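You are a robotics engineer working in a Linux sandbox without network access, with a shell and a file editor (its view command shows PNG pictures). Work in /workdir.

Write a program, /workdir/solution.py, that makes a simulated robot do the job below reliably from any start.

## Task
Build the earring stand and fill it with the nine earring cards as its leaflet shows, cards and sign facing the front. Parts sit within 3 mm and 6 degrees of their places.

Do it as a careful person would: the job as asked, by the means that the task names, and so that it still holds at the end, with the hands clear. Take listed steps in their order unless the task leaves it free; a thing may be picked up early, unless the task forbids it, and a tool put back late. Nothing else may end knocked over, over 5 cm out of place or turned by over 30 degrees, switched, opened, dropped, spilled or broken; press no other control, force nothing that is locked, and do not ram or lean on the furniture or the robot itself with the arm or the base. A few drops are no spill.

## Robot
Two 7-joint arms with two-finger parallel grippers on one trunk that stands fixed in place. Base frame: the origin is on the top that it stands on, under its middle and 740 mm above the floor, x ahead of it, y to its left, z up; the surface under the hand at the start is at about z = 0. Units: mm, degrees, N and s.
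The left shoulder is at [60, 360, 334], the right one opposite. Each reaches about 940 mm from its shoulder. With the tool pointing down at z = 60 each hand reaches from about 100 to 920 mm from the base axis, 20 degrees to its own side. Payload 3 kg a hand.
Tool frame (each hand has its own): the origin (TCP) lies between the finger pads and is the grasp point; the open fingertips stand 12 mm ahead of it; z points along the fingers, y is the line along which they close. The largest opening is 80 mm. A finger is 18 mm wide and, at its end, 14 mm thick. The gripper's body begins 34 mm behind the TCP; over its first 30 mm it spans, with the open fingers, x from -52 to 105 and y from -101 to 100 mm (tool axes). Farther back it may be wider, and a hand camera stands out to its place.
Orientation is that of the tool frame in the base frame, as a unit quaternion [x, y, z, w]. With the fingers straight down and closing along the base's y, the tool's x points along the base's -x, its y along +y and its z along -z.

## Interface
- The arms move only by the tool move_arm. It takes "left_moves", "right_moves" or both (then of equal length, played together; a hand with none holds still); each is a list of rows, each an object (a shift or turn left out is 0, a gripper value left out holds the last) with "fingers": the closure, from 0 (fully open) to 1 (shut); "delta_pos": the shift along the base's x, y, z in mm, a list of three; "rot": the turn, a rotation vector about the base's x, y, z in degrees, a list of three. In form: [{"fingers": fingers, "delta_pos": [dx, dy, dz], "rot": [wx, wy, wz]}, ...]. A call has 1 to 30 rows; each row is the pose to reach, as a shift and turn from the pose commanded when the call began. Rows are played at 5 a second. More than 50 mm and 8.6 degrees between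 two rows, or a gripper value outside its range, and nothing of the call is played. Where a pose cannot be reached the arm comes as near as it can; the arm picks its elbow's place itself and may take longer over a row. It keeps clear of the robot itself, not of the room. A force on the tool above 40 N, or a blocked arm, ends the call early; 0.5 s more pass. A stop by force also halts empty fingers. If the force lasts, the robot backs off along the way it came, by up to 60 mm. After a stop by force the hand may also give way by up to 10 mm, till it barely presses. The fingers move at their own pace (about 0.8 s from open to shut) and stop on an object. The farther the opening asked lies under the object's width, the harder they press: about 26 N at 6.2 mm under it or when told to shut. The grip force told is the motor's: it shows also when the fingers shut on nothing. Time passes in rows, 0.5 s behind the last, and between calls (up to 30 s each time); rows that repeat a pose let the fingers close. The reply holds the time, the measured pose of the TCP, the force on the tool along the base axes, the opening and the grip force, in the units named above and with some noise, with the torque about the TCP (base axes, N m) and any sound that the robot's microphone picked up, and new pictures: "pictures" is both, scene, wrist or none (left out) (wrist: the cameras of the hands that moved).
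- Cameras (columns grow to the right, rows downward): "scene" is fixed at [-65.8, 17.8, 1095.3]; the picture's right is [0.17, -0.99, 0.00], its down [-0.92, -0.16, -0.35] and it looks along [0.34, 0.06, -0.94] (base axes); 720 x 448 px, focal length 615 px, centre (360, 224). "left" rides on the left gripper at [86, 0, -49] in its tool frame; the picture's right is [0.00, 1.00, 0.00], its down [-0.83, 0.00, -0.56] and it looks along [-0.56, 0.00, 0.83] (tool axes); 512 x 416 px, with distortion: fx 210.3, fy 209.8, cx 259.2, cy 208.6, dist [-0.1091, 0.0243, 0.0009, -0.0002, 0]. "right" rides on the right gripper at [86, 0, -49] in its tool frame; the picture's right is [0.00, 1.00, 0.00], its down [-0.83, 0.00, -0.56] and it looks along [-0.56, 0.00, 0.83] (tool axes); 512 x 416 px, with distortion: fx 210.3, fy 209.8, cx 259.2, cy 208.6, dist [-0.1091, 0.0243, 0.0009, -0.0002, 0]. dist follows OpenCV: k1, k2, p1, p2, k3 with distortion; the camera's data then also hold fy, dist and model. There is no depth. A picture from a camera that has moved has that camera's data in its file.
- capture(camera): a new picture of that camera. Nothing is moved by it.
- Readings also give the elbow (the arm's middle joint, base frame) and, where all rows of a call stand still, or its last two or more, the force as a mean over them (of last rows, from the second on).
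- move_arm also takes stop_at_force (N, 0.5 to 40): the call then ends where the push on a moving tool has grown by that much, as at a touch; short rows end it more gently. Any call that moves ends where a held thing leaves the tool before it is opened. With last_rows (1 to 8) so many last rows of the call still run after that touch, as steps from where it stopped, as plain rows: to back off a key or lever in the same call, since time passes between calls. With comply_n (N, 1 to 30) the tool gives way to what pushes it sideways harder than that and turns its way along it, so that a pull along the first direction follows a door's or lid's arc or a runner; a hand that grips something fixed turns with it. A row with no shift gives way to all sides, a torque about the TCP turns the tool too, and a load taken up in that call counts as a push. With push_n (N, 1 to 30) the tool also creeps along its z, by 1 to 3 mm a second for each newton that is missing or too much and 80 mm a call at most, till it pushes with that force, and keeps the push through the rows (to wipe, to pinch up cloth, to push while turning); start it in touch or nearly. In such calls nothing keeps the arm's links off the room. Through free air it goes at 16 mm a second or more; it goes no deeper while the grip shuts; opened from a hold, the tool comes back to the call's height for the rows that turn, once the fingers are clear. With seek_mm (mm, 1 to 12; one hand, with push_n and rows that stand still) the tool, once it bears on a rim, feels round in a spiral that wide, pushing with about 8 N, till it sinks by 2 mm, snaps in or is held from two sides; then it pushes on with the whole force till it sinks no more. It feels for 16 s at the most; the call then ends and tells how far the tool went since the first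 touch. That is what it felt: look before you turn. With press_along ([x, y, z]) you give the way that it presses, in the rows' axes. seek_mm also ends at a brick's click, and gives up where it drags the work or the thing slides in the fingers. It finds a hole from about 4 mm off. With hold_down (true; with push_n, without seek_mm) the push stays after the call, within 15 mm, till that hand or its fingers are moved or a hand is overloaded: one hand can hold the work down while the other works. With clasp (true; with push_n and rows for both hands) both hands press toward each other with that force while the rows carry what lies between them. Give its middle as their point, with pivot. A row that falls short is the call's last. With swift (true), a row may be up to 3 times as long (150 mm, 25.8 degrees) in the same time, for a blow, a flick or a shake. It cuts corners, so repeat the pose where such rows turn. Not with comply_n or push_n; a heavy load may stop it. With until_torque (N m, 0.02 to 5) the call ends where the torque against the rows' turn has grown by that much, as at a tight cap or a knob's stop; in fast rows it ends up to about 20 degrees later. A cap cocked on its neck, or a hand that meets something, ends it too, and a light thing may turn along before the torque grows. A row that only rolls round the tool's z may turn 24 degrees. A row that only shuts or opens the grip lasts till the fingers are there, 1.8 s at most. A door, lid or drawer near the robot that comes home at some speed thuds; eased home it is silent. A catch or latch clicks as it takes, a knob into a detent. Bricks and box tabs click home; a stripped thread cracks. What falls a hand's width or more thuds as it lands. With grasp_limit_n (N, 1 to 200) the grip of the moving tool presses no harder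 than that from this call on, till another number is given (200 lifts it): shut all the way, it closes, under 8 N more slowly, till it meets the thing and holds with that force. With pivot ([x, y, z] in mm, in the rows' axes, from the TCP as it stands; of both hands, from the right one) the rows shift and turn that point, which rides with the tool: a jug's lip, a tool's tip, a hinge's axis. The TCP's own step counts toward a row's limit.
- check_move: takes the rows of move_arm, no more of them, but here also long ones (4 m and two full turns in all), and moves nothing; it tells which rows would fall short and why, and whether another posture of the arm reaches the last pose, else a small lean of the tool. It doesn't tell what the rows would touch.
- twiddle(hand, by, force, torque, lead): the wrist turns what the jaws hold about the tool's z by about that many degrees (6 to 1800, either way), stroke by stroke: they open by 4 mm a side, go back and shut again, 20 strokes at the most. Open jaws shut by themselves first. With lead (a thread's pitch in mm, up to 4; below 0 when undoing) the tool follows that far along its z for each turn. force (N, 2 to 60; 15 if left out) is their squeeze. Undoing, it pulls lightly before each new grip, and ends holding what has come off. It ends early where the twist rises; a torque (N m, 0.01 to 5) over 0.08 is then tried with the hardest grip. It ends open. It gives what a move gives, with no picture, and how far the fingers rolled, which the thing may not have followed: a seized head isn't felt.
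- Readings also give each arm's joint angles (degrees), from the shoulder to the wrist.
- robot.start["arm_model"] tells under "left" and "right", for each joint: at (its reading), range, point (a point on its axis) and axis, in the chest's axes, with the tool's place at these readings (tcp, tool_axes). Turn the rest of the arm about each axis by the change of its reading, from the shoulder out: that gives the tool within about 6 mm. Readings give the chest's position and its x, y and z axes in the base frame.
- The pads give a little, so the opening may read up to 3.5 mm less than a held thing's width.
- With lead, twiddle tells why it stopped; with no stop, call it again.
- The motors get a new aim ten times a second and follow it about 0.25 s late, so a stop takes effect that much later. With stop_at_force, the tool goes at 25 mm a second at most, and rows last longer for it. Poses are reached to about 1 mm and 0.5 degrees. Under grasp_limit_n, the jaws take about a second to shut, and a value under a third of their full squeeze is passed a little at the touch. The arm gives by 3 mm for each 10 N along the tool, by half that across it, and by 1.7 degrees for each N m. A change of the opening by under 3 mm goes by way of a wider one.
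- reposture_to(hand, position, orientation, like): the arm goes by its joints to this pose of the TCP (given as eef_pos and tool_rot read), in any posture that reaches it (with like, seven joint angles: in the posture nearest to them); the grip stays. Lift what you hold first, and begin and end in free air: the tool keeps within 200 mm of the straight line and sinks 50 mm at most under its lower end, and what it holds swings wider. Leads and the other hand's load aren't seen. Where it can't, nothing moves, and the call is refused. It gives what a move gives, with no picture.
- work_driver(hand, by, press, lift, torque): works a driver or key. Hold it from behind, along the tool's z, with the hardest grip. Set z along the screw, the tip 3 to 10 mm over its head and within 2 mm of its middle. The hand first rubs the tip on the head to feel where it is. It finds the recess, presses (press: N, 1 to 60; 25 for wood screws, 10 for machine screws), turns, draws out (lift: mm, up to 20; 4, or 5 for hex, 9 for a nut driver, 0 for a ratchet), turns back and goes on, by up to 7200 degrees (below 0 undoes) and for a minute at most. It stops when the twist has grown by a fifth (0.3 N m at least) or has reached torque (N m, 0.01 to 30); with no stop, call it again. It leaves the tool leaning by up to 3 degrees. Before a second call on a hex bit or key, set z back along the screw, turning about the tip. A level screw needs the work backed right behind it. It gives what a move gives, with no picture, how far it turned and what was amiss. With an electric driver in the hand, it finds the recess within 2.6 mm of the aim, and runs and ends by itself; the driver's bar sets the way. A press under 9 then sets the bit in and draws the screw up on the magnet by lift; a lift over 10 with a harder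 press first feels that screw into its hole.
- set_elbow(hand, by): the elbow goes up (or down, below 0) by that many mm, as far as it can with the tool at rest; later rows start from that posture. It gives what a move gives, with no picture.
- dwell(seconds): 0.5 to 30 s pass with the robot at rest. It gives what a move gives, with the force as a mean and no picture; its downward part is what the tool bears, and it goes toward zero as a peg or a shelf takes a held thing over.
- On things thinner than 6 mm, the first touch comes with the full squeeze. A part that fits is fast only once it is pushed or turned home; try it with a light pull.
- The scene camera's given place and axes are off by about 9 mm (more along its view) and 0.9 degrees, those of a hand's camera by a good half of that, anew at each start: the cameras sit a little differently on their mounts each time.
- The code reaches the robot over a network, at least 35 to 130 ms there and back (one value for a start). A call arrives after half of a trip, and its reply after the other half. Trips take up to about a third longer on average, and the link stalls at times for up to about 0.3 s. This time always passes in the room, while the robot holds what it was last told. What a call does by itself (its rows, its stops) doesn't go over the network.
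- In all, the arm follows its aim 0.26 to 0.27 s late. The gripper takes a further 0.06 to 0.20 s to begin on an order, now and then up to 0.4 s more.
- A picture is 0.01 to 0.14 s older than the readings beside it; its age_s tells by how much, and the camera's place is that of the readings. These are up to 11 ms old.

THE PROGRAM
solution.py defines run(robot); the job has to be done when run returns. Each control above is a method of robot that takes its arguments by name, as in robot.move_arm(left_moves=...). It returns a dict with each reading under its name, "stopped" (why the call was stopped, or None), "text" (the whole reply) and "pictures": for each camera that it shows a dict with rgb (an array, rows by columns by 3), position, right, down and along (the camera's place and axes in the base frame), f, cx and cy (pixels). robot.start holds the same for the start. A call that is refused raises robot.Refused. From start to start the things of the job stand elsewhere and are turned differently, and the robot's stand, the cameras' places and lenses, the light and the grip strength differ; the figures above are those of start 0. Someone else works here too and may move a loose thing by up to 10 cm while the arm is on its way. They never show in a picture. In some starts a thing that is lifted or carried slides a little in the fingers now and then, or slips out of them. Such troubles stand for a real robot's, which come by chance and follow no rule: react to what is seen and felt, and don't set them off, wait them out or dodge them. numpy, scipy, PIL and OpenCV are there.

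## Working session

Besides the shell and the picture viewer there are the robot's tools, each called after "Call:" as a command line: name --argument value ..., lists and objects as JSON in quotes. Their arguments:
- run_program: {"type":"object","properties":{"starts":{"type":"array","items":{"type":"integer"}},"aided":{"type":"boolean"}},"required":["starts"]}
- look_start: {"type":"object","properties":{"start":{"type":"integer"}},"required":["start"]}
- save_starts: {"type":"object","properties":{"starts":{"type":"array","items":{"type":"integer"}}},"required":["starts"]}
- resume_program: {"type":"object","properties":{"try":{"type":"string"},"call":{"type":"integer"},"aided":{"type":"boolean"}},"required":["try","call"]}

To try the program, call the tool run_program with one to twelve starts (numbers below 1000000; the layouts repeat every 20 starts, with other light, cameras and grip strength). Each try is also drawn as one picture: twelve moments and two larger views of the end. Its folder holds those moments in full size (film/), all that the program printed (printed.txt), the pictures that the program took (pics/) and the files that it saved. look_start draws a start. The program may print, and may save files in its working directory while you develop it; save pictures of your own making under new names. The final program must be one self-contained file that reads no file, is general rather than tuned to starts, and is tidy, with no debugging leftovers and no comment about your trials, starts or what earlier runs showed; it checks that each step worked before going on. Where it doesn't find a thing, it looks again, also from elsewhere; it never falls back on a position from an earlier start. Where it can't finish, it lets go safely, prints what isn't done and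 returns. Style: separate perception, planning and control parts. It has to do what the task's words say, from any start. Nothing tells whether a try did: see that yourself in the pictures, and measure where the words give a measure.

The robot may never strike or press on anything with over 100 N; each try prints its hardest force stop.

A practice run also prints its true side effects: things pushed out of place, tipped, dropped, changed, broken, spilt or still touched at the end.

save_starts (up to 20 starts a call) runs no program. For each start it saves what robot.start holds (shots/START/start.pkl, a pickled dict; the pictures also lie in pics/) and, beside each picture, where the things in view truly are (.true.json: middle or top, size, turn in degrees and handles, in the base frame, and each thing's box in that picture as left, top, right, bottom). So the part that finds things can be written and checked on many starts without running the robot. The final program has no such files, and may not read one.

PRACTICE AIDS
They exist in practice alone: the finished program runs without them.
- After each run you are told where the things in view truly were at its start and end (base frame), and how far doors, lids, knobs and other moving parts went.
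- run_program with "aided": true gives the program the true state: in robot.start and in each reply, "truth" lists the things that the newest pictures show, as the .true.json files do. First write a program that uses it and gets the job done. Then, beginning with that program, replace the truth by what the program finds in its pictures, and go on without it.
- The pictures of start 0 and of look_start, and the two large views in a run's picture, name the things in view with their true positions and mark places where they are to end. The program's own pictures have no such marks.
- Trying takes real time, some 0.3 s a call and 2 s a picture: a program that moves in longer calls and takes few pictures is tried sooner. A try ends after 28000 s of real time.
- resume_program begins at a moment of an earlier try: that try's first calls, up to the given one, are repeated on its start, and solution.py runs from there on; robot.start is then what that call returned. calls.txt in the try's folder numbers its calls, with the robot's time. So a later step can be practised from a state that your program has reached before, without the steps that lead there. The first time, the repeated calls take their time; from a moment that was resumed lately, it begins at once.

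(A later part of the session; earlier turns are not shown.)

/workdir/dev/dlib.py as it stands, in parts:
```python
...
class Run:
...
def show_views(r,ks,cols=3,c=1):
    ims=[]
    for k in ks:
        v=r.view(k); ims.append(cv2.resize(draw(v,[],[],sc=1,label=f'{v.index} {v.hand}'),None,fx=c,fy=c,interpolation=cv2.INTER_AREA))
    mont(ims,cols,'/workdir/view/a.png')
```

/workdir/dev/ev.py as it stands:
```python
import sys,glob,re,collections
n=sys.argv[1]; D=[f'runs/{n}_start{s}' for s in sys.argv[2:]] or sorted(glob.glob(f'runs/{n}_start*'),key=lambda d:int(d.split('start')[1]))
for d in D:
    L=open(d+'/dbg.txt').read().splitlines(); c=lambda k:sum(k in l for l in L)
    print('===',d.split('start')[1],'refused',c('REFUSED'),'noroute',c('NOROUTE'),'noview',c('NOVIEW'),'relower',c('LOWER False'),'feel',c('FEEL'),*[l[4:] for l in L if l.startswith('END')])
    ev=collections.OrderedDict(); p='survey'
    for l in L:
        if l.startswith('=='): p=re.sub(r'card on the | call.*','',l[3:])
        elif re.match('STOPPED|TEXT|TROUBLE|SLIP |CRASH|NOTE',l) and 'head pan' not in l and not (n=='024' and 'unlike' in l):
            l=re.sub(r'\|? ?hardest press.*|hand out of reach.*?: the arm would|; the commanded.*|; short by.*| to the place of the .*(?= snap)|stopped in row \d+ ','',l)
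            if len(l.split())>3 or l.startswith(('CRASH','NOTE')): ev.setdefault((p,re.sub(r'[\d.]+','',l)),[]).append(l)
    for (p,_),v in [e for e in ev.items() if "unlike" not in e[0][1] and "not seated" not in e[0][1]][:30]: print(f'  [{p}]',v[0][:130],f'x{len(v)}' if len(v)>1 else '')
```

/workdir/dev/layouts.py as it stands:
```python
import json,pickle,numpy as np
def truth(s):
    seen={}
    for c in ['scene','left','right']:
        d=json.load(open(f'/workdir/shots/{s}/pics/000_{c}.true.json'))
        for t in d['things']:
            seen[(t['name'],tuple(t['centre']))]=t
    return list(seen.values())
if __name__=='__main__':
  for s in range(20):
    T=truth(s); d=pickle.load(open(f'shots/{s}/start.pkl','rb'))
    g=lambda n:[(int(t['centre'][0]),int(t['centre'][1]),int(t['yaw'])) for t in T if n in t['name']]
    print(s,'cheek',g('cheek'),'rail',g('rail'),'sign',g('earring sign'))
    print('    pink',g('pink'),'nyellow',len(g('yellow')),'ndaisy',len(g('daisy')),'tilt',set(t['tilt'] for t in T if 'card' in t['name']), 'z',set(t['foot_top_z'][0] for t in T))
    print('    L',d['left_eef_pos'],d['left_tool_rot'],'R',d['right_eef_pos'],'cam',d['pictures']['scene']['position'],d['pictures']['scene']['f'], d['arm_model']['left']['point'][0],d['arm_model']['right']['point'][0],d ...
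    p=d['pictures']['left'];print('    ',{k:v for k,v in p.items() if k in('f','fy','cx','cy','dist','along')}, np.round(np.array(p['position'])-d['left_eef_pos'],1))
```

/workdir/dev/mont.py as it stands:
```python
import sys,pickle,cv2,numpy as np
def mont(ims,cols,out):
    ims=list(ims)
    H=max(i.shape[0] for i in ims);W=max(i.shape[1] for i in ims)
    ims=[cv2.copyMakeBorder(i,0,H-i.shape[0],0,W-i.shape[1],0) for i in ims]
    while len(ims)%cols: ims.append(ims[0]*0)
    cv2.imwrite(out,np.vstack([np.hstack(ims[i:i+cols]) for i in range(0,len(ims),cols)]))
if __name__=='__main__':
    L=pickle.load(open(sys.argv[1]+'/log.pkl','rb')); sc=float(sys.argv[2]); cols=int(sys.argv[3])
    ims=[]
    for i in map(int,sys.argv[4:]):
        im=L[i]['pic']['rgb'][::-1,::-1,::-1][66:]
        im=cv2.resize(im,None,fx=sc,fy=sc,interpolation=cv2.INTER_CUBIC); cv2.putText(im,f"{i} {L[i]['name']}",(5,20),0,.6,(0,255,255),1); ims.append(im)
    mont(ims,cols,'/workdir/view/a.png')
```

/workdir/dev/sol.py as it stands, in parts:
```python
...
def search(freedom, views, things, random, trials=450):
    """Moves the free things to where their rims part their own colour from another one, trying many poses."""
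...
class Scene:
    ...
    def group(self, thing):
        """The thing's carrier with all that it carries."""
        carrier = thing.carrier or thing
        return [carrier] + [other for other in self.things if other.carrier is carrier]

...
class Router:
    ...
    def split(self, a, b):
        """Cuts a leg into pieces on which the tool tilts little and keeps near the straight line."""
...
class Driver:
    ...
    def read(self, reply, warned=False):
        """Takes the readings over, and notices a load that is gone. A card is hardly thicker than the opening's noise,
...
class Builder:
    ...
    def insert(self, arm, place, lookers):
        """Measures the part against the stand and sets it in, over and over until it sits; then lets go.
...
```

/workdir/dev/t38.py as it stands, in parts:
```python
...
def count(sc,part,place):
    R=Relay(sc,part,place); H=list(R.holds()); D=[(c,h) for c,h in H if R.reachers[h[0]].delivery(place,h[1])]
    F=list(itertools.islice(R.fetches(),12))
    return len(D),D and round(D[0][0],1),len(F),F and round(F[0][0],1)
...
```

```bash
cd /workdir && python3 dev/ev.py 049 | cut -c1-170
```

```text
=== 183 refused 0 noroute 0 noview 0 relower 0 feel 1 cpu 198 s, 112 views, 839 calls, t 1440
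=== 184 refused 0 noroute 0 noview 0 relower 1 feel 2 cpu 233 s, 135 views, 1088 calls, t 1907
  [sign] STOPPED 869 reposture_to stopped (left hand): the held thing left the tool 
  [sign] TEXT 869 reposture_to heard: thud 
  [sign] TROUBLE in deliver the sign slipped out of the fingers snap 57 
  [sign] NOTE find_fallen sign [404.95 -69.42 18.41] call 869 t 1531 snap 58 
  [sign] NOTE flipped sign [112, 113, 114, 115] [0.53 2.03 0. -1.5 ]  
  [sign] NOTE found sign [501.7 -42.8 20.9] x [0.73 0.27 -0.63] z [0.59 0.22 0.78] call 929 t 1631 snap 59 
  [sign] NOTE drag sign [502. -43. 21.] right [-0.13 0.22 -0.97] by [-28. -28.] cost 3.3 call 929 t 1631 snap 60 
  [sign] NOTE find_fallen sign [473.43 -71.11 18. ] call 939 t 1682 snap 61 
  [sign] NOTE found sign [469.8 -69.9 18. ] x [0.94 0.33 0.01] z [-0.01 -0. 1. ] call 990 t 1758 snap 62 
  [sign] NOTE examine left call 1006 t 1790 snap 64 
=== 185 refused 0 noroute 0 noview 0 relower 1 feel 3 cpu 180 s, 122 views, 1006 calls, t 1669
  [bottom rail] NOTE examine right call 189 t 324 snap 10 
  [middle middle rail] NOTE examine right call 564 t 959 snap 35 
=== 186 refused 2 noroute 0 noview 0 relower 0 feel 3 cpu 198 s, 122 views, 963 calls, t 1620
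  [bottom rail] NOTE find_moved rail [260.93 -321.74 9.5 ] call 163 t 289 snap 9 
  [bottom rail] NOTE found rail [203.3 -311.5 9.5] 80 
  [bottom rail] NOTE examine left call 195 t 342 snap 12 
=== 187 refused 0 noroute 0 noview 0 relower 0 feel 0 cpu 188 s, 116 views, 892 calls, t 1522
  [middle top rail] NOTE examine right call 342 t 581 snap 23 
=== 188 refused 0 noroute 6 noview 1 relower 0 feel 0 cpu 245 s, 134 views, 983 calls, t 1670
  [bottom rail] NOTE examine left call 179 t 315 snap 10 x2
  [bottom rail] TROUBLE in examine the rail can't be made out in the fingers snap 13 
  [middle top rail] NOTE straighten middle card on the top rail left cost 0.6 call 676 t 1116 snap 45 
=== 189 refused 0 noroute 0 noview 1 relower 0 feel 1 cpu 188 s, 116 views, 933 calls, t 1562
  [survey] NOTE flipped sign [16, 17] [-0.03 -0.76 -0.54 0.19] open 
  [bottom rail] NOTE find_moved rail [294.98 -345.15 9.5 ] call 182 t 305 snap 10 
  [bottom rail] NOTE found rail [295.4 -345.1 9.5] 84 
=== 190 refused 0 noroute 0 noview 0 relower 2 feel 5 cpu 180 s, 116 views, 897 calls, t 1540
=== 191 refused 0 noroute 0 noview 5 relower 0 feel 1 cpu 245 s, 120 views, 912 calls, t 1630
  [middle middle rail] NOTE examine right call 447 t 824 snap 31 
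  [left post] NOTE examine left call 781 t 1405 snap 57 
=== 192 refused 1 noroute 0 noview 3 relower 0 feel 1 cpu 221 s, 154 views, 1393 calls, t 2317
  [bottom rail] STOPPED 319 move_arm (right hand): the held thing left the tool 
  [bottom rail] TROUBLE in fetch the rail slipped out of the fingers snap 11 
  [bottom rail] NOTE find_fallen rail [310.07 67.34 9.72] call 319 t 520 snap 12 
  [bottom rail] NOTE found rail [312. 58.7 9.4] x [0.21 -0.98 0.01] z [-0. 0.01 1. ] call 352 t 567 snap 13 
  [bottom rail] NOTE examine left call 362 t 586 snap 15 
  [right middle rail] NOTE examine right call 917 t 1524 snap 48 
=== 194 refused 0 noroute 10 noview 4 relower 20 feel 20 cpu 366 s, 190 views, 1565 calls, t 2497
  [left bottom rail] NOTE straighten left card on the bottom rail right cost 4.4 call 983 t 1636 snap 66 
  [sign] NOTE examine left call 1163 t 1933 snap 78 x2
  [sign] NOTE find_moved base [328.99 329.68 13. ] call 1255 t 2060 snap 80 x2
  [sign] NOTE found base [329.2 330.6 13. ] 0 x2
  [sign] TROUBLE in deliver the sign does not go in snap 81 x2
  [sign] NOTE examine right call 1404 t 2272 snap 87 x2
=== 200 refused 0 noroute 1 noview 0 relower 0 feel 1 cpu 210 s, 119 views, 902 calls, t 1603
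  [middle middle rail] NOTE find_fallen hoop card [319.55 79.8 120.9 ] call 565 t 1014 snap 39 
  [middle middle rail] NOTE found hoop card [318.3 80.1 120.5] x [1. 0. 0.1] z [-0.1 -0. 1. ] call 598 t 1066 snap 40 
```

```bash
cd /workdir && awk '/^== sign/,0' runs/049_start194/dbg.txt | grep -v " base \|flips\|card" | grep -v "glide [0-9]* . togo" | cut -c1-150 | head -150
```

```text
== sign call 1118 t 1864 snap 75
 FETCH sign [403.18 629.01 0. ] left grasp [0. 0. 27.] [0. 0. -1.] w22 r0 cost 0.4 [-39. 22. 1. 147. -1. 11. -133.] call 1118 t 1864 snap 76
 fit174 sign [125] [-0.94 -0.52 0. -0. -0. -0.09] agree 0.91 doubt 0.68
 grip 21.9 F [-0.3, -0.3, 0.1] [-0.07, 0.0, -0.03]
 DELIVER left 3 cost 0.2 [2. -32. 3. 160. 2. 52. -87.] call 1129 t 1887 snap 77
 fit176 post [126, 127] [0.25 0.01 -0.51 -0.26 0.02 -0. ] agree 0.91 doubt 3.56
 fit177 post [126, 127] [0.04 0.06 -0.34 -0.44 0.24 0. ] agree 0.90 doubt 2.54
 fit178 sign [126, 127] [-0.12 -0.16 -0.14 0.07 0.11 -0.19] agree 0.90 doubt 0.35
 glide 1145 l TOUCH togo [-0.69 0.18 -20.74] off [0.69 -0.18 0. ] [0. 0. -0.] F [0.5, 0.2, 0.1] w 21.9
 meanF l [0.02 -0.13 2.74]
 FEEL [0. -0. 0.]
 LOWER False h 20.1
 fit180 post [128, 129] [0.13 0.03 -0.28 -0.29 0. -0. ] agree 0.90 doubt 3.57
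 fit181 post [128, 129] [0.1 0.02 -0.13 -0.25 0.1 -0. ] agree 0.90 doubt 2.54
 fit182 sign [128, 129] [-0.04 -0.19 0.07 0.02 0.15 0.15] agree 0.90 doubt 0.35
 glide 1155 l TOUCH togo [-1.4 -0.07 -21.67] off [1.4 0.07 0. ] [-0. -0. 0.] F [0.2, 0.8, 2.7] w 21.9
 meanF l [0.26 0.16 2.81]
 FEEL [0. 0. 0.]
 LOWER False h 20.2
 fit184 post [130, 131] [0.07 0.04 -0.15 -0.27 0.04 -0. ] agree 0.90 doubt 3.57
 fit185 post [130, 131] [0.1 -0. -0.01 -0.1 0.03 -0. ] agree 0.88 doubt 2.55
 fit186 sign [130, 131] [-0.02 -0.21 0.06 -0.01 -0.03 -0.03] agree 0.88 doubt 0.34
NOTE examine left call 1163 t 1933 snap 78
 fit187 sign [132, 133] [0.36 0.11 -0.25 -0.05 -0.25 0.02] agree 0.96 doubt 0.55
 DELIVER left 3 cost 0.4 [6. -32. -2. 160. -2. 52. -85.] call 1179 t 1957 snap 79
 fit189 post [134, 135] [0.05 0.03 -0.09 -0.27 0.02 -0. ] agree 0.89 doubt 3.56
 fit190 post [134, 135] [0.07 -0.02 -0.04 0.02 -0.02 -0. ] agree 0.86 doubt 2.53
 fit191 sign [134, 135] [-0.27 -0.05 0.16 -0.04 0.24 0.02] agree 0.90 doubt 0.34
 glide 1201 l TOUCH togo [-0.36 -0.07 -21.01] off [0.36 0.07 0. ] [0. -0. 0.] F [-0.1, 0.5, 0.4] w 21.9
 meanF l [0.23 0.03 2.43]
 FEEL [0. 0. 0.]
 LOWER False h 19.8
 fit193 post [136, 137] [-0.01 0.04 -0.04 -0.23 0.04 -0. ] agree 0.89 doubt 3.56
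 fit194 post [136, 137] [0.05 -0. -0.04 -0. 0. -0. ] agree 0.88 doubt 2.52
 fit195 sign [136, 137] [-0.08 0.02 -0.02 -0.04 0.05 0. ] agree 0.89 doubt 0.35
 glide 1211 l TOUCH togo [-0.33 -0.28 -21.53] off [0.33 0.28 0. ] [0. 0. 0.] F [0.4, -0.3, 0.9] w 21.9
 meanF l [-0.13 0.11 2.95]
 FEEL [-0. 0. 0.]
 LOWER False h 20.5
 fit197 post [138, 139] [0. 0.03 0.01 -0.2 0.01 -0. ] agree 0.90 doubt 3.56
 fit198 post [138, 139] [0.03 0. -0. -0.02 -0. 0. ] agree 0.88 doubt 2.51
 fit199 sign [138, 139] [0.08 0.03 0.09 0.03 0.01 -0.04] agree 0.90 doubt 0.34
 glide 1221 l TOUCH togo [0.03 0.66 -21.94] off [-0.03 -0.66 0. ] [-0. 0. 0.] F [0.0, -0.2, -0.9] w 21.9
 meanF l [0.08 0.29 2.82]
 FEEL [0. 0. 0.]
 LOWER False h 20.4
 fit201 post [140, 141] [0.05 0.03 -0.05 -0.21 -0. -0. ] agree 0.88 doubt 3.56
 fit202 post [140, 141] [0.02 -0. 0.04 0.05 -0.01 -0. ] agree 0.88 doubt 2.52
 fit203 sign [140, 141] [-0.06 -0.05 0.01 0.02 -0.05 0.01] agree 0.90 doubt 0.35
 glide 1231 l TOUCH togo [-0.05 0.15 -21.22] off [0.05 -0.15 0. ] [0. -0. -0.] F [0.5, 0.3, 0.5] w 21.9
 meanF l [0.22 -0.01 2.32]
 FEEL [0. -0. 0.]
 LOWER False h 19.8
 fit205 post [142, 143] [-0.03 0.03 0.02 -0.18 0. -0. ] agree 0.89 doubt 3.56
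 fit206 post [142, 143] [-0.11 0.04 -0.08 -0.01 0.09 0. ] agree 0.87 doubt 2.53
 fit207 sign [142, 143] [-0.07 0. 0.1 0.02 0.04 0.01] agree 0.90 doubt 0.34
 glide 1241 l TOUCH togo [-0.18 0.17 -21.13] off [0.18 -0.17 0. ] [0. 0. -0.] F [0.2, 0.2, 0.7] w 21.9
 meanF l [-0.03 -0.06 4.72]
 FEEL [-0. -0. 0.]
 LOWER False h 19.6
 fit209 post [144, 145] [-0.02 0.03 -0.11 -0.17 0.04 -0. ] agree 0.90 doubt 3.56
 fit210 post [144, 145] [-0.06 0.02 0. 0.08 0.06 0. ] agree 0.88 doubt 2.53
 fit211 sign [144, 145] [-0.06 -0.03 -0.02 0.03 -0.01 0.05] agree 0.92 doubt 0.34
 glide 1251 l TOUCH togo [-0.55 0.42 -20.95] off [0.55 -0.42 0. ] [0. 0. -0.] F [-0.2, -1.0, 0.7] w 21.9
 meanF l [0.11 -0.37 2.55]
 FEEL [0. -0. 0.]
 LOWER False h 20.5
TROUBLE in deliver the sign does not go in snap 81
NOTE examine left call 1268 t 2077 snap 82
 fit214 sign [147, 148] [0.22 0.13 -0.38 -0.04 -0.25 -0.05] agree 0.96 doubt 0.56
 DELIVER left 3 cost 0.4 [6. -31. -3. 160. -2. 51. -85.] call 1286 t 2103 snap 83
 meanF l [-0.01 -0.24 -1.27]
 fit216 post [149, 150] [-0.03 0.02 -0.09 -0.1 0.02 -0. ] agree 0.90 doubt 3.54
 fit217 post [149, 150] [0.03 -0.01 0.04 0.05 0.01 -0. ] agree 0.87 doubt 2.46
 fit218 sign [149, 150] [-0.24 -0.17 0.36 0.06 0.27 0.03] agree 0.90 doubt 0.34
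 glide 1311 l TOUCH togo [-1.18 -0.6 -21.17] off [1.18 0.6 0. ] [-0. -0. 0.] F [-0.2, -0.3, 0.3] w 21.9
 meanF l [0.01 -0.4 3.13]
 FEEL [0. -0. 0.]
 LOWER False h 20.6
 fit220 post [151, 152] [0.04 0.02 0.13 -0.11 0.04 -0. ] agree 0.90 doubt 3.54
 fit221 post [151, 152] [0.17 -0.04 0.01 -0.06 -0.06 -0. ] agree 0.88 doubt 2.46
 fit222 sign [151, 152] [0.04 -0. -0.05 -0.02 0.09 -0.04] agree 0.89 doubt 0.34
 glide 1323 l TOUCH togo [0.06 -1.03 -21.63] off [-0.06 1.03 -0. ] [-0. 0. 0.] F [1.1, 0.6, 0.6] w 21.9
 meanF l [0.16 0.13 2.35]
 FEEL [0. 0. 0.]
 LOWER False h 20.7
 fit224 post [153, 154] [0.03 0.02 -0. -0.13 -0.02 -0. ] agree 0.90 doubt 3.54
 fit225 post [153, 154] [0.03 0.01 0.03 -0.08 0.01 0. ] agree 0.87 doubt 2.48
 fit226 sign [153, 154] [-0.04 0.04 -0.02 -0.06 -0.03 0.01] agree 0.89 doubt 0.34
 glide 1333 l TOUCH togo [-0.19 -0.69 -21.04] off [0.19 0.69 -0. ] [0. -0. -0.] F [0.9, 0.6, -0.2] w 21.9
 meanF l [0.15 -0.2 2.64]
 FEEL [0. -0. 0.]
 LOWER False h 20.1
 fit228 post [155, 156] [-0.04 0.02 0.08 -0.08 0.02 -0. ] agree 0.88 doubt 3.54
 fit229 post [155, 156] [0.04 0.01 -0.03 -0.08 0.02 0. ] agree 0.87 doubt 2.47
 fit230 sign [155, 156] [-0.02 -0.02 -0.07 0.03 0.08 0.05] agree 0.90 doubt 0.34
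 glide 1343 l TOUCH togo [-0.62 -0.23 -22.02] off [0.62 0.23 0. ] [0. 0. -0.] F [-1.9, 1.1, 1.2] w 21.9
 meanF l [0.02 -0.11 2.59]
 FEEL [0. -0. 0.]
 LOWER False h 21.0
 fit232 post [157, 158] [-0. 0.01 -0.2 -0.04 0.02 -0. ] agree 0.90 doubt 3.55
 fit233 post [157, 158] [0. 0.01 0.04 -0.02 -0. 0. ] agree 0.87 doubt 2.48
 fit234 sign [157, 158] [0.05 -0.09 0.03 -0.01 0.01 0.01] agree 0.91 doubt 0.34
 glide 1353 l TOUCH togo [-0.22 -0.52 -21.39] off [0.22 0.52 0. ] [0. -0. -0.] F [-0.5, -0.1, 0.4] w 21.9
 meanF l [0.23 -0.15 2.61]
 FEEL [0. -0. 0.]
 LOWER False h 20.2
 fit236 post [159, 160] [0.02 0.01 0.13 -0.08 -0.02 -0. ] agree 0.91 doubt 3.54
 fit237 post [159, 160] [0.01 0.01 -0.04 -0.03 -0.01 0. ] agree 0.87 doubt 2.48
 fit238 sign [159, 160] [0.03 0.01 0.11 -0. 0.01 -0.09] agree 0.91 doubt 0.34
 glide 1363 l TOUCH togo [-0.1 -0.46 -21.87] off [0.1 0.46 -0. ] [-0. 0. -0.] F [0.7, -0.3, -0.2] w 21.9
 meanF l [-0.28 0.1 2.59]
 FEEL [-0. 0. 0.]
 LOWER False h 20.6
TROUBLE in deliver the sign does not go in snap 85
 HANDOVER from left grasp [0. -68. 18.] [0. 0.91 -0.42] w22 r0 at [330. 32.7 299.64] cost 0.4 0.8 call 1376 t 2224 snap 86
 fit241 sign [162, 163] [0.01 0.14 0.07 -0.06 -0.15 0.1 ] agree 0.94 doubt 0.55
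 fit242 sign [163, 164, 165] [0.08 0.18 -0.17 -0.08 -0. -0.03] agree 0.87 doubt 0.47
 grip 21.7 F [1.5, -0.5, -0.5] [-0.08, -0.01, -0.02]
NOTE examine right call 1404 t 2272 snap 87
 meanF r [-0.11 0.02 -1.35]
 fit243 sign [166, 167] [-0.48 0.03 0.22 0. -0.11 0.06] agree 0.96 doubt 0.70
 DELIVER right 3 cost 2.4 [0. 57. 66. 118. -9. -14. -51.] call 1417 t 2290 snap 88
 fit245 post [168, 169] [-0.21 -0.51 0.54 2.77 -0.32 0.01] agree 0.88 doubt 2.10
 fit246 post [168, 169] [-0.25 -0.16 0.13 0.93 -0.31 -0. ] agree 0.91 doubt 0.78
 fit247 sign [168, 169] [0.16 0.13 -0.16 0.01 0.2 -0.03] agree 0.95 doubt 0.56
 glide 1439 r TOUCH togo [-0.41 -0.04 -21.12] off [0.41 0.04 0. ] [0. 0. -0.] F [-0.8, 0.7, 0.7] w 21.7
 meanF r [0.07 0.26 2.59]
 FEEL [0. 0. 0.]
 LOWER False h 19.9
 fit249 post [170, 171] [-0.1 -0.14 -0.12 0.15 0.25 0. ] agree 0.88 doubt 2.12
 fit250 post [170, 171] [-0.15 -0.04 -0.11 0.05 0.08 -0.01] agree 0.90 doubt 0.77
 fit251 sign [170, 171] [-0.05 0.01 -0.11 0.03 0.01 -0.01] agree 0.95 doubt 0.59
 glide 1449 r TOUCH togo [-0.31 -0.38 -21.21] off [0.31 0.38 0. ] [0. 0. -0.] F [1.1, -0.6, 1.0] w 21.7
 meanF r [-0.33 0.15 2.66]
 FEEL [-0. 0. 0.]
 LOWER False h 20.0
 fit253 post [172, 173] [-0.06 -0.08 -0.16 0.17 0.22 0. ] agree 0.86 doubt 2.09
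 fit254 post [172, 173] [-0.12 -0.04 -0.07 -0.01 0.05 -0. ] agree 0.93 doubt 0.77
 fit255 sign [172, 173] [0.03 0. -0.06 -0.11 -0.08 -0.05] agree 0.96 doubt 0.59
 glide 1459 r TOUCH togo [0.27 -0.14 -21.81] off [-0.27 0.14 -0. ] [0. 0. 0.] F [0.0, -1.0, 1.7] w 21.7
 meanF r [0.11 0.13 4.83]
 FEEL [0. 0. 0.]
 LOWER False h 20.4
 fit257 post [174, 175] [-0.07 -0.08 -0.24 0.11 0.22 0. ] agree 0.82 doubt 2.08
 fit258 post [174, 175] [-0.08 -0.01 0.03 -0.05 0.03 -0. ] agree 0.91 doubt 0.78
 fit259 sign [174, 175] [-0.03 -0.02 0.04 0.16 -0.01 0.02] agree 0.96 doubt 0.59
 glide 1469 r TOUCH togo [-0.08 -0.61 -21.42] off [0.08 0.61 -0. ] [-0. -0. 0.] F [-1.0, 0.4, 1.0] w 21.7
 meanF r [-0.18 0.46 4.67]
 FEEL [-0. 0. 0.]
```

```bash
cd /workdir && awk '/fit259/,0' runs/049_start194/dbg.txt | grep -v " base \|flips\|card" | cut -c1-150 | head -70; echo; awk '/^== (left|right) post/,/^== sign/' runs/049_start194/dbg.txt | grep -v "flips\|card" | cut -c1-150; dev/py - <<'E'
import sys; sys.path.insert(0,'dev')
from dlib import *
r=Run('49_194')
show_views(r,[126,127,168,169,146,161])
E
```

```text
 fit259 sign [174, 175] [-0.03 -0.02 0.04 0.16 -0.01 0.02] agree 0.96 doubt 0.59
 glide 1468 r togo [-0.28 0.59 0.38] off [0.28 -0.59 -0.38] [-0.66 -0.11 0.08] F [-0.5, -0.4, -1.8] w 21.7
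 glide 1469 r TOUCH togo [-0.08 -0.61 -21.42] off [0.08 0.61 -0. ] [-0. -0. 0.] F [-1.0, 0.4, 1.0] w 21.7
 meanF r [-0.18 0.46 4.67]
 FEEL [-0. 0. 0.]
 LOWER False h 19.7
 fit261 post [176, 177] [-0.02 0. -0.21 0.09 0.11 -0. ] agree 0.83 doubt 2.10
 fit262 post [176, 177] [-0.01 -0.05 0.06 0.02 -0.13 -0. ] agree 0.93 doubt 0.77
 fit263 sign [176, 177] [0.03 0.14 0.01 -0.01 -0.03 0.01] agree 0.95 doubt 0.58
 glide 1478 r togo [0.17 0.38 0.61] off [-0.17 -0.38 -0.61] [-0.16 0.09 0.1 ] F [0.1, 0.9, -0.4] w 21.7
 glide 1479 r TOUCH togo [-0.53 -0.02 -7.79] off [0.53 0.02 0. ] [0. 0. -0.] F [0.5, 0.0, 0.8] w 21.7
 meanF r [-0.27 -0.31 3.29]
 FEEL [-0. -0. 0.]
 LOWER False h 6.7
 fit265 post [178, 179] [0.01 0.05 -0.13 -0.03 0.01 -0.01] agree 0.84 doubt 2.13
 fit266 post [178, 179] [-0.12 -0.04 -0.13 0.1 -0.49 -0. ] agree 0.93 doubt 0.77
 fit267 sign [178, 179] [0.01 -0.03 0.01 -0.13 -6.36 -0.15] agree 0.89 doubt 0.49
NOTE examine right call 1487 t 2383 snap 89
 fit268 sign [180, 181] [-0.18 -0.03 0.21 0. -0.09 0.13] agree 0.97 doubt 0.71
 DELIVER right 3 cost 1.2 [1. 49. 61. 118. -19. -10. -35.] call 1505 t 2407 snap 90
 glide 1515 r togo [0.76 -0.22 0.08] off [-0.76 0.22 -0.08] [-0.02 0.01 -0.12] F [0.3, -0.1, -0.6] w 21.7
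 fit270 post [182, 183] [0. 0.04 -0.07 -0. 0.12 0. ] agree 0.88 doubt 2.08
 fit271 post [182, 183] [0.11 -0.02 0.33 -0.01 -0.03 -0. ] agree 0.93 doubt 0.74
 fit272 sign [182, 183] [0.07 0.01 0.02 0.02 0.06 -0.06] agree 0.95 doubt 0.50
 glide 1524 r togo [-0.42 -0.07 -0.65] off [0.42 0.07 0.65] [-0.09 -0.06 -0.16] F [0.7, -0.4, -1.7] w 21.7
 glide 1525 r TOUCH togo [0.38 0.03 -21.15] off [-0.38 -0.03 -0. ] [-0. -0. -0.] F [0.4, -1.1, 0.0] w 21.7
 meanF r [-0.01 -0.08 2.4 ]
 FEEL [-0. -0. 0.]
 LOWER False h 20.0
 fit274 post [184, 185] [0. 0.02 -0.03 0.12 0.15 0. ] agree 0.86 doubt 2.08
 fit275 post [184, 185] [-0.05 -0.24 -0.38 2.17 -1.64 -0.01] agree 0.87 doubt 0.90
 fit276 sign [184, 185] [0.1 -0.03 -0.07 -0.09 -0.11 -0.06] agree 0.94 doubt 0.51
 glide 1534 r togo [0.39 1.35 -0.2 ] off [-0.39 -1.35 0.2 ] [-0.15 -0.02 -0.09] F [-1.2, 0.5, -0.5] w 21.7
 glide 1535 r togo [-0.41 0.05 -1.7 ] off [0.41 -0.05 1.7 ] [0.21 0.12 -0.01] F [-0.6, -0.6, 2.4] w 21.7
 LOWER True h 0.5
 fit277 sign [186, 187] [0.18 -0.62 0.15 0.15 -0.4 0.06] agree 0.92 doubt 0.70
 holds [-1.91 1.38 0.15 0.15 -0.4 0.06]
== inspect call 1542 t 2461 snap 91
 holds [0.34 0.34 -0.21 -0.17 -5.8 0.1 ]
 holds [0.5 0.33 -0.37 -0.28 -6.18 0.16]
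 holds [0.32 -0.21 -0.4 0.16 -6.19 0.18]
 holds [-0.33 -0. 1. 0.05 -6.14 -0.69]
 holds [-0.06 0. 0.77 0.08 -6.2 -0.05]
 holds [-0. -0.03 0.58 0.25 -6.29 0.41]
 holds [0.23 0.08 0.36 0.09 -5.7 -0.25]
 holds [-0.34 0.33 0.8 -0.38 -5.49 -0.24]
 holds [-0.07 0.18 0.3 -0.22 -5.7 0.03]
 fit288 sign [188, 189] [0.42 -1.14 0.38 0.07 -0.26 -0.17] agree 0.87 doubt 0.74
 holds [-1.67 0.86 0.38 0.07 -0.26 -0.17]
END cpu 366 s, 190 views, 1565 calls, t 2497

== left post call 1036 t 1715 snap 68
 FETCH post [297.38 117.83 6. ] left grasp [0. 0. 196.] [0. 0. -1.] w12 r0 cost 0.3 [37. -24. 9. 165. 6. 39. -55.] call 1036 t 1715 snap 69
 fit156 parts block [113] [0.14 -0.13 -0. -0. -0. 0.02] agree 0.96 doubt 0.79
 glide 1043 l togo [0.03 0.53 0.6 ] off [-0.03 -0.53 -0.6 ] [-0.08 0.09 -0.2 ] F [-0.2, 0.3, -0.1] w 30.2
 glide 1044 l togo [0.13 0.23 0.1 ] off [-0.13 -0.23 -0.1 ] [0.01 0.16 -0.2 ] F [0.3, 1.1, 0.0] w 30.2
 grip 11.2 F [0.0, -0.1, -0.5] [0.0, 0.02, 0.04]
 DELIVER left 3 cost 0.2 [-1. -30. -4. 162. -3. 47. -63.] call 1046 t 1740 snap 70
 glide 1050 l togo [0.66 0.41 -1. ] off [-0.66 -0.41 1. ] [0.06 0.1 -0.09] F [-0.4, 0.8, -0.4] w 11.2
 fit157 base [114, 115] [-1.1 -0.83 0. -0. -0. 0.09] agree 0.89 doubt 0.52
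 fit158 post [114, 115] [0.26 -0.1 -0.14 0.1 0.14 -0.01] agree 0.90 doubt 0.62
 glide 1058 l togo [-0.1 0.39 0.16] off [0.1 -0.39 -0.16] [0.13 0.26 -0.17] F [0.2, -0.3, -0.1] w 11.2
 glide 1059 l togo [-0.1 0.29 -1.64] off [0.1 -0.29 1.64] [0.13 0.26 -0.17] F [0.6, 0.0, 4.0] w 11.2
 LOWER True h 0.1
 fit159 post [116, 117] [0.12 0.14 0.4 0.02 0.02 0.02] agree 0.92 doubt 0.87
 holds [0.12 0.14 0.4 0.02 0.02 0.02]
== right post call 1066 t 1776 snap 71
 FETCH post [302.22 161.48 6. ] left grasp [0. 0. 196.] [0. 0.21 -0.98] w12 r0 cost 0.1 [36. -26. 8. 165. -8. 48. -47.] call 1066 t 1776 snap 72
 fit160 parts block [118] [0.16 -0.38 -0. -0. -0. 0.07] agree 0.95 doubt 0.89
 glide 1075 l togo [-0.45 1.38 -0.9 ] off [0.45 -1.38 0.9 ] [-0.14 -0.17 -0.01] F [-0.2, -0.3, 0.0] w 29.9
 glide 1076 l togo [0.46 -0.3 0.2 ] off [-0.46 0.3 -0.2 ] [-0.06 -0.26 -0.02] F [0.3, 0.4, 0.1] w 29.9
 grip 11.0 F [0.2, -0.4, -0.6] [0.05, -0.03, 0.02]
 DELIVER left 3 cost 0.1 [15. -22. 4. 155. -8. 57. -37.] call 1078 t 1801 snap 73
 glide 1081 l togo [-0.36 0.29 -0.2 ] off [0.36 -0.29 0.2 ] [-0.09 0.1 0. ] F [0.6, -0.2, -0.1] w 11.0
 fit161 base [119, 120] [0.26 0.01 0. 0. -0. -0.16] agree 0.86 doubt 0.52
 fit162 post [119, 120] [0.5 -0.12 -0.03 0.01 0.16 0. ] agree 0.87 doubt 0.57
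 glide 1090 l togo [0.25 0.55 -0.13] off [-0.25 -0.55 0.13] [0.07 0.21 0.17] F [0.1, -0.8, 0.1] w 11.0
 glide 1091 l togo [-0.15 0.65 -1.63] off [0.15 -0.65 1.63] [0.11 0.05 0.15] F [-0.3, 0.2, 4.9] w 11.0
 LOWER True h 0.1
 fit163 post [121, 122] [0.17 0.09 0.19 -2.12 2.07 0.01] agree 0.91 doubt 0.81
 holds [0.17 0.09 0.19 -2.12 2.07 0.01]
== inspect call 1098 t 1837 snap 74
 fit164 base [123, 124] [0.42 0.72 0. -0. -0. 0.13] agree 0.85 doubt 0.56
 holds [0.41 0.32 -0.41 -0.2 -5.83 -0.08]
 holds [0.5 0.31 -0.76 -0.26 -6.36 0.13]
 holds [0.39 -0.18 -0.54 0.29 -6.13 0.04]
 holds [-0.37 0.12 1.07 0.06 -6.02 -0.63]
 holds [-0.18 -0.03 0.98 0.14 -6.03 -0.01]
 holds [-0.06 -0.11 0.71 0.09 -6. 0.37]
 holds [0.3 0.07 0.31 0.06 -5.55 -0.26]
 holds [-0.41 0.26 0.92 -0.27 -5.23 -0.1 ]
 holds [-0. 0.06 0.42 -0.18 -5.75 0.27]
== sign call 1118 t 1864 snap 75
```

View /workdir/view/a.png

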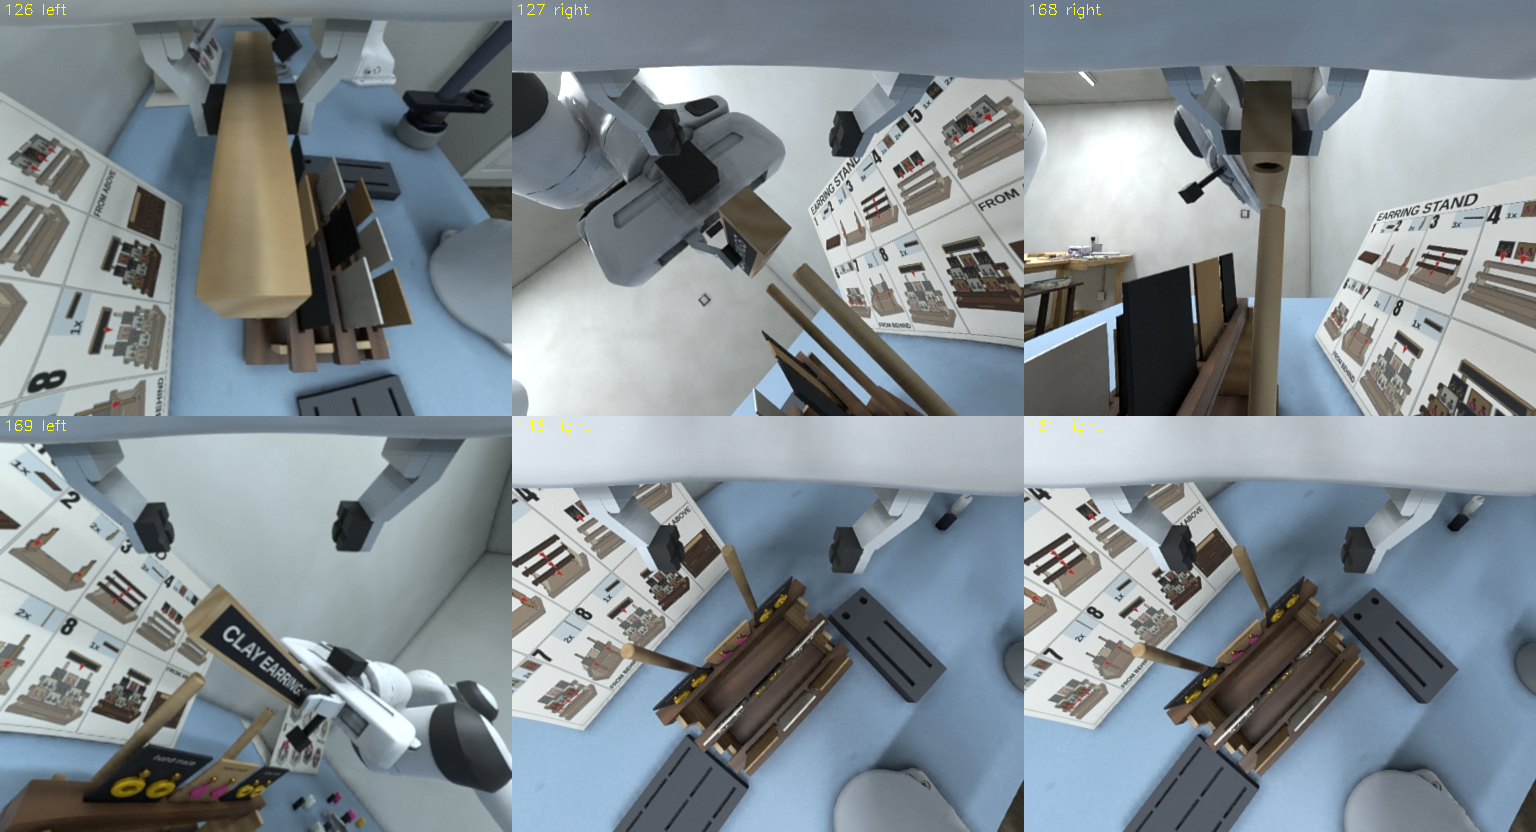

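```bash
cd /workdir && cat dev/src/33_places.py && grep -n "POST\|SIGN" -A4 dev/src/10_shapes.py | head -50
```

```text
HOVER = 20.0
LEAFLET_ROWS = (("hoop", "drop", "hoop"), ("daisy", "hoop", "daisy"), ("drop", "daisy", "drop"))
# From the top row down: how far the cards lean forward in the slot and above it, so that the hand misses the rows behind.
CARD_LEANS = ((2.0, 0.0), (4.0, -3.0), (7.0, 7.0))
SIGN_HEIGHT = 198.0


@dataclass(eq=False)
class Place:
    """A place for a part: for which shape, its pose in the base's frame, and the places that bear it."""
    name: str
    shape: Shape
    base: Thing
    local: np.ndarray
    bearers: tuple = ()
    leans: tuple = (0.0, 0.0)
    part: Thing = None

    @property
    def hover(self):
        return HANDLING[self.shape].depth + HOVER

    def turn_of(self, part):
        """Of the turns that leave the part the same, the one that brings it nearest to the place's pose."""
        turns = [turn(z=yaw) for yaw in HANDLING[self.shape].yaws]
        return min(turns, key=lambda turned: apart(part.pose @ turned, self.base.pose @ self.local)[1])

    def seat(self):
        """Where the part's foot belongs, given how its bearers sit."""
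        pose = self.base.pose @ self.local
        if self.bearers:
            tops = [carry(bearer.part.pose - self.base.pose @ bearer.local, bearer.shape.high * Z) for bearer in self.bearers]
            pose[:2, 3] += np.mean(tops, axis=0)[:2]
        return pose

    def at_rest(self):
        """How the part is to stand in the end: a card leans forward, and the sign has its posts upright."""
        if self.shape is SIGN:
            return self.base.pose @ self.local
        return self.seat() @ CARD_AT_REST if self.shape in CARDS.values() else self.seat()

    def offset_of(self, part):
        return inverse(pose_of(self.at_rest()[:3, 3], self.base.pose[:3, :3])) @ part.pose @ self.turn_of(part)

    def has(self, part):
        """Whether the part stands here the right way round and all the way down. It may lean to the front or back."""
        off = self.offset_of(part)
        return (part.shape is self.shape and np.all(np.abs(off[:2, 3]) < (9, 3)) and off[0, 0] > 0.95 and off[2, 2] > 0.985
                and np.abs(carry(off, self.shape.corners[::2])[:, 2]).max() < 2.5)

    def holds(self, part):
        """Whether the part stands here as it should."""
        off = inverse(self.at_rest()) @ part.pose
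        return self.has(part) and abs(off[0, 3]) < 2.4 and off[0, 2] < 0.06

    def is_down(self, part):
        return (inverse(self.seat()) @ part.pose)[2, 3] < HANDLING[self.shape].fall

    def above(self, height):
        """The part's pose on its way down, at a height above the seat."""
        return self.seat() @ turn(y=-np.interp(height, (0, self.hover), self.leans)) @ shift(z=height)

    def way_in(self):
        """The part's poses from just above the first touch to a little under its seat.
        A card goes in with one corner first, and that corner is led to the slot's end."""
        depth = HANDLING[self.shape].depth
        if self.shape not in CARDS.values():
            return [self.above(depth + 4), self.above(-1.5)]
        tipped = turn_about(self.shape.low * Y, x=6)
        return [self.above(depth + 4) @ shift(y=3) @ tipped, self.above(depth - 3.5) @ shift(y=3) @ tipped,
                self.above(depth - 3.5) @ shift(y=-1.2) @ tipped, self.above(depth - 4) @ shift(y=-0.8), self.above(-1.5)]

    def tools_in(self, arm):
        """The same way for the tool that holds the part."""
        return [pose @ inverse(arm.grip @ self.turn_of(arm.load)) for pose in self.way_in()]

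    def sights(self, farther, swing):
        """Wishes for a picture of the place with the part's foot over it, from either side."""
        azimuth, dip, distance = HANDLING[self.shape].sight
        foot = self.shape.corners[::2] * 0.85
        points = np.concatenate([carry(self.above(height), foot) for height in (self.hover - HOVER + 3, self.hover + 15)])
        return [Sight(points, heading(self.base.pose) + side * azimuth, dip, distance * farther, swing) for side in SIDES]


def leaflet_steps(base):
    """The places that each of the leaflet's steps fills."""
    words = {1: "left", 0: "middle", -1: "right"}
    cheeks = [Place(f"{words[side]} cheek", CHEEK, base, shift(-8.3, 97 * side, 6)) for side in SIDES]
    rails = [Place(f"{level} rail", RAIL, base, shift(x - 8.2, 0, z - 7), tuple(cheeks))
             for level, (x, z) in zip(("bottom", "middle", "top"), STEPS)]
    rows = [[Place(f"{words[side]} card on the {rail.name}", CARDS[kind], base,
                   rail.local @ shift(0, CARD_PITCH * side, 9), (rail,), leans) for side, kind in zip(words, kinds)]
            for rail, kinds, leans in zip(rails[::-1], LEAFLET_ROWS, CARD_LEANS)]
    posts = [Place(f"{words[side]} post", POST, base, shift(70, 60 * side, 6)) for side in SIDES]
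    return [cheeks, rails, *rows, posts, [Place("sign", SIGN, base, shift(70, 0, SIGN_HEIGHT), tuple(posts))]]
122:POST = rod_shape("birch", 6, 212)
123:SIGN = Shape("birch", [(-11, 11, -80, 80, 0, 36)],
124-             markings=[Marking(-X, lattice([-11], range(-66, 67, 12), (9, 27)), lattice([-11], both_ways(77), (2, 10, 18, 26, 34))),
125-                       *(Marking(-Z, *(lattice(both_ways(2), both_ways(y), [0]) + 60 * side * Y for y in (2, 10)))
126-                         for side in SIDES)],
127-             flips=HALF_TURNS, near_flips=[(0, 90, 0)], trim=[(-11.1, -11, -74, 74, 3, 33)])
```

```bash
cd /workdir && python3 - <<'E'
import glob,re
import numpy as np
L=[];S=[]
for d in sorted(glob.glob('runs/0[34]*_start*/dbg.txt')):
    t=open(d).read(); name=d.split('/')[1]
    for m in re.finditer(r'^== (left|right) post.*?(?=^==)',t,re.S|re.M):
        h=re.findall(r'holds \[(.*?)\]',m.group(0))
        if h:
            v=np.array(h[-1].split(),float); L.append((np.hypot(v[3],v[4]),name))
    m=re.search(r'^== sign.*',t,re.S|re.M)
    if m: S.append((m.group(0).count('LOWER False'),m.group(0).count('FEEL'),name))
print(len(L),np.percentile([l for l,_ in L],[50,90,95,99]).round(2),[(round(l,1),n) for l,n in sorted(L)[-10:]])
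print(len(S),[s for s in S if s[0] or s[1]])
E
grep -n "HANDLING" -B12 -A10 dev/src/10_shapes.py | sed -n 1,60p; grep -n "def nudge" -A22 dev/src/34_transfers.py; grep -n "def fetches_for" -A22 dev/src/34_transfers.py; grep -n "way_in\|tools_in\|\.above(\|\.seat()" dev/src/*.py
```

```text
204 [0.14 0.28 0.34 2.08] [(np.float64(0.4), '046_start122'), (np.float64(0.9), '049_start187'), (np.float64(1.3), '038_start78'), (np.float64(1.4), '046_start136'), (np.float64(2.0), '049_start184'), (np.float64(2.0), '037_start70'), (np.float64(2.1), '032_start62'), (np.float64(2.1), '045_start101'), (np.float64(2.5), '048_start158'), (np.float64(3.0), '049_start194')]
104 [(1, 1, '038_start78'), (0, 1, '045_start101'), (1, 1, '046_start136'), (20, 20, '049_start194')]
178:    def nudge(self):
179-        """(Arm, reach) for pushing the top of the part, which leans in its place, to where it belongs; or None.
180-        The shut fingers come down beside it and push with their flank."""
181-        shape, rest = self.part.shape, self.place.at_rest()
182-        off = carry(inverse(rest) @ self.part.pose, shape.high * Z)[0]
183-        side = np.sign(off)
184-
185-        def work_out(option):
186-            arm, pushed = option
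187-            beside = shift(*(off + 5 * side) * self.place.base.pose[:3, 0]) @ pushed
188-            reach = self.reachers[arm].reach([backed_off(beside, 35), beside, pushed], 0)
189-            return reach and (reach.cost, (arm, reach))
190-
191-        options = [(abs(y) / 15 + lean / 15 + abs(tilt) / 15 + self.penalty(arm, None),
192-                    (arm, rest @ shift(side * shape.high[0], y, shape.high[2]) @ turn(y=-lean)
193-                     @ shift(side * FINGER_FLANK, 0, FINGERTIP - 8) @ turn(x=tilt) @ turn(z=yaw) @ turn(y=180)))
194-                   for arm, y, lean, tilt, yaw in
195-                   itertools.product(self.reachers, both_ways(0, 24), (0, 15, 30), both_ways(0, 20, 40), (0, 180))]
196-        return next(cheapest_first(sorted(options * self.may_poke(), key=cost_of), work_out), (0, None))[1]
197-
198-    def would_be_in_reach(self, pose):
199-        """Whether the part could be taken up if it lay there."""
200-        moved = replace(self.part, pose=pose)
272:def fetches_for(scene, place, failures=()):
273-    """Like Relay.fetches, for any spare part that suits the place. Parts that stand close to an arm's column
274-    count as cheaper, since they block their neighbours and can't be set in with just any grasp.
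275-    So does a loose part that has given trouble, since it may lie in the way."""
276-    def fetches(part):
277-        distance = min(length((part.middle - arm.chain.shoulder)[:2]) for arm in scene.arms.values())
278-        bonus = np.interp(distance, (100, 208, 235), (16, 12, 0))
279-        bonus += 25 * (not part.carrier and any(part in failure for failure in failures))
280-        return ((cost - bonus, fetch) for cost, fetch in Relay(scene, part, place, failures).fetches())
281-
282-    return heapq.merge(*map(fetches, spares_for(scene, place)), key=cost_of)
283-
284-
285-def drags_for(scene, place, failures):
286-    """Yields (part, arm, reach) for the loose parts that suit the place and can be dragged into reach. A post would roll."""
287-    for part in spares_for(scene, place):
288-        if drag := not part.carrier and part.shape is not POST and Relay(scene, part, place, failures).drag():
289-            yield part, *drag
290-
291-
292-def easiest_order(scene, places):
293-    """The cost and the order in which the places are filled most easily, found by playing each order through."""
294-    orders = []
dev/src/33_places.py:40:        return self.seat() @ CARD_AT_REST if self.shape in CARDS.values() else self.seat()
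dev/src/33_places.py:57:        return (inverse(self.seat()) @ part.pose)[2, 3] < HANDLING[self.shape].fall
dev/src/33_places.py:61:        return self.seat() @ turn(y=-np.interp(height, (0, self.hover), self.leans)) @ shift(z=height)
dev/src/33_places.py:63:    def way_in(self):
dev/src/33_places.py:68:            return [self.above(depth + 4), self.above(-1.5)]
dev/src/33_places.py:70:        return [self.above(depth + 4) @ shift(y=3) @ tipped, self.above(depth - 3.5) @ shift(y=3) @ tipped,
dev/src/33_places.py:71:                self.above(depth - 3.5) @ shift(y=-1.2) @ tipped, self.above(depth - 4) @ shift(y=-0.8), self.above(-1.5)]
dev/src/33_places.py:73:    def tools_in(self, arm):
dev/src/33_places.py:75:        return [pose @ inverse(arm.grip @ self.turn_of(arm.load)) for pose in self.way_in()]
dev/src/33_places.py:81:        points = np.concatenate([carry(self.above(height), foot) for height in (self.hover - HOVER + 3, self.hover + 15)])
dev/src/34_transfers.py:67:            reaches = [self.reach([place.above(place.hover) @ pose, place.above(0) @ pose], grasp.width + RELEASE)
dev/src/51_build.py:86:        first, *way = place.tools_in(arm)
dev/src/51_build.py:155:        lookers = self.watch(arm, place, reach.tools + place.tools_in(arm))
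```

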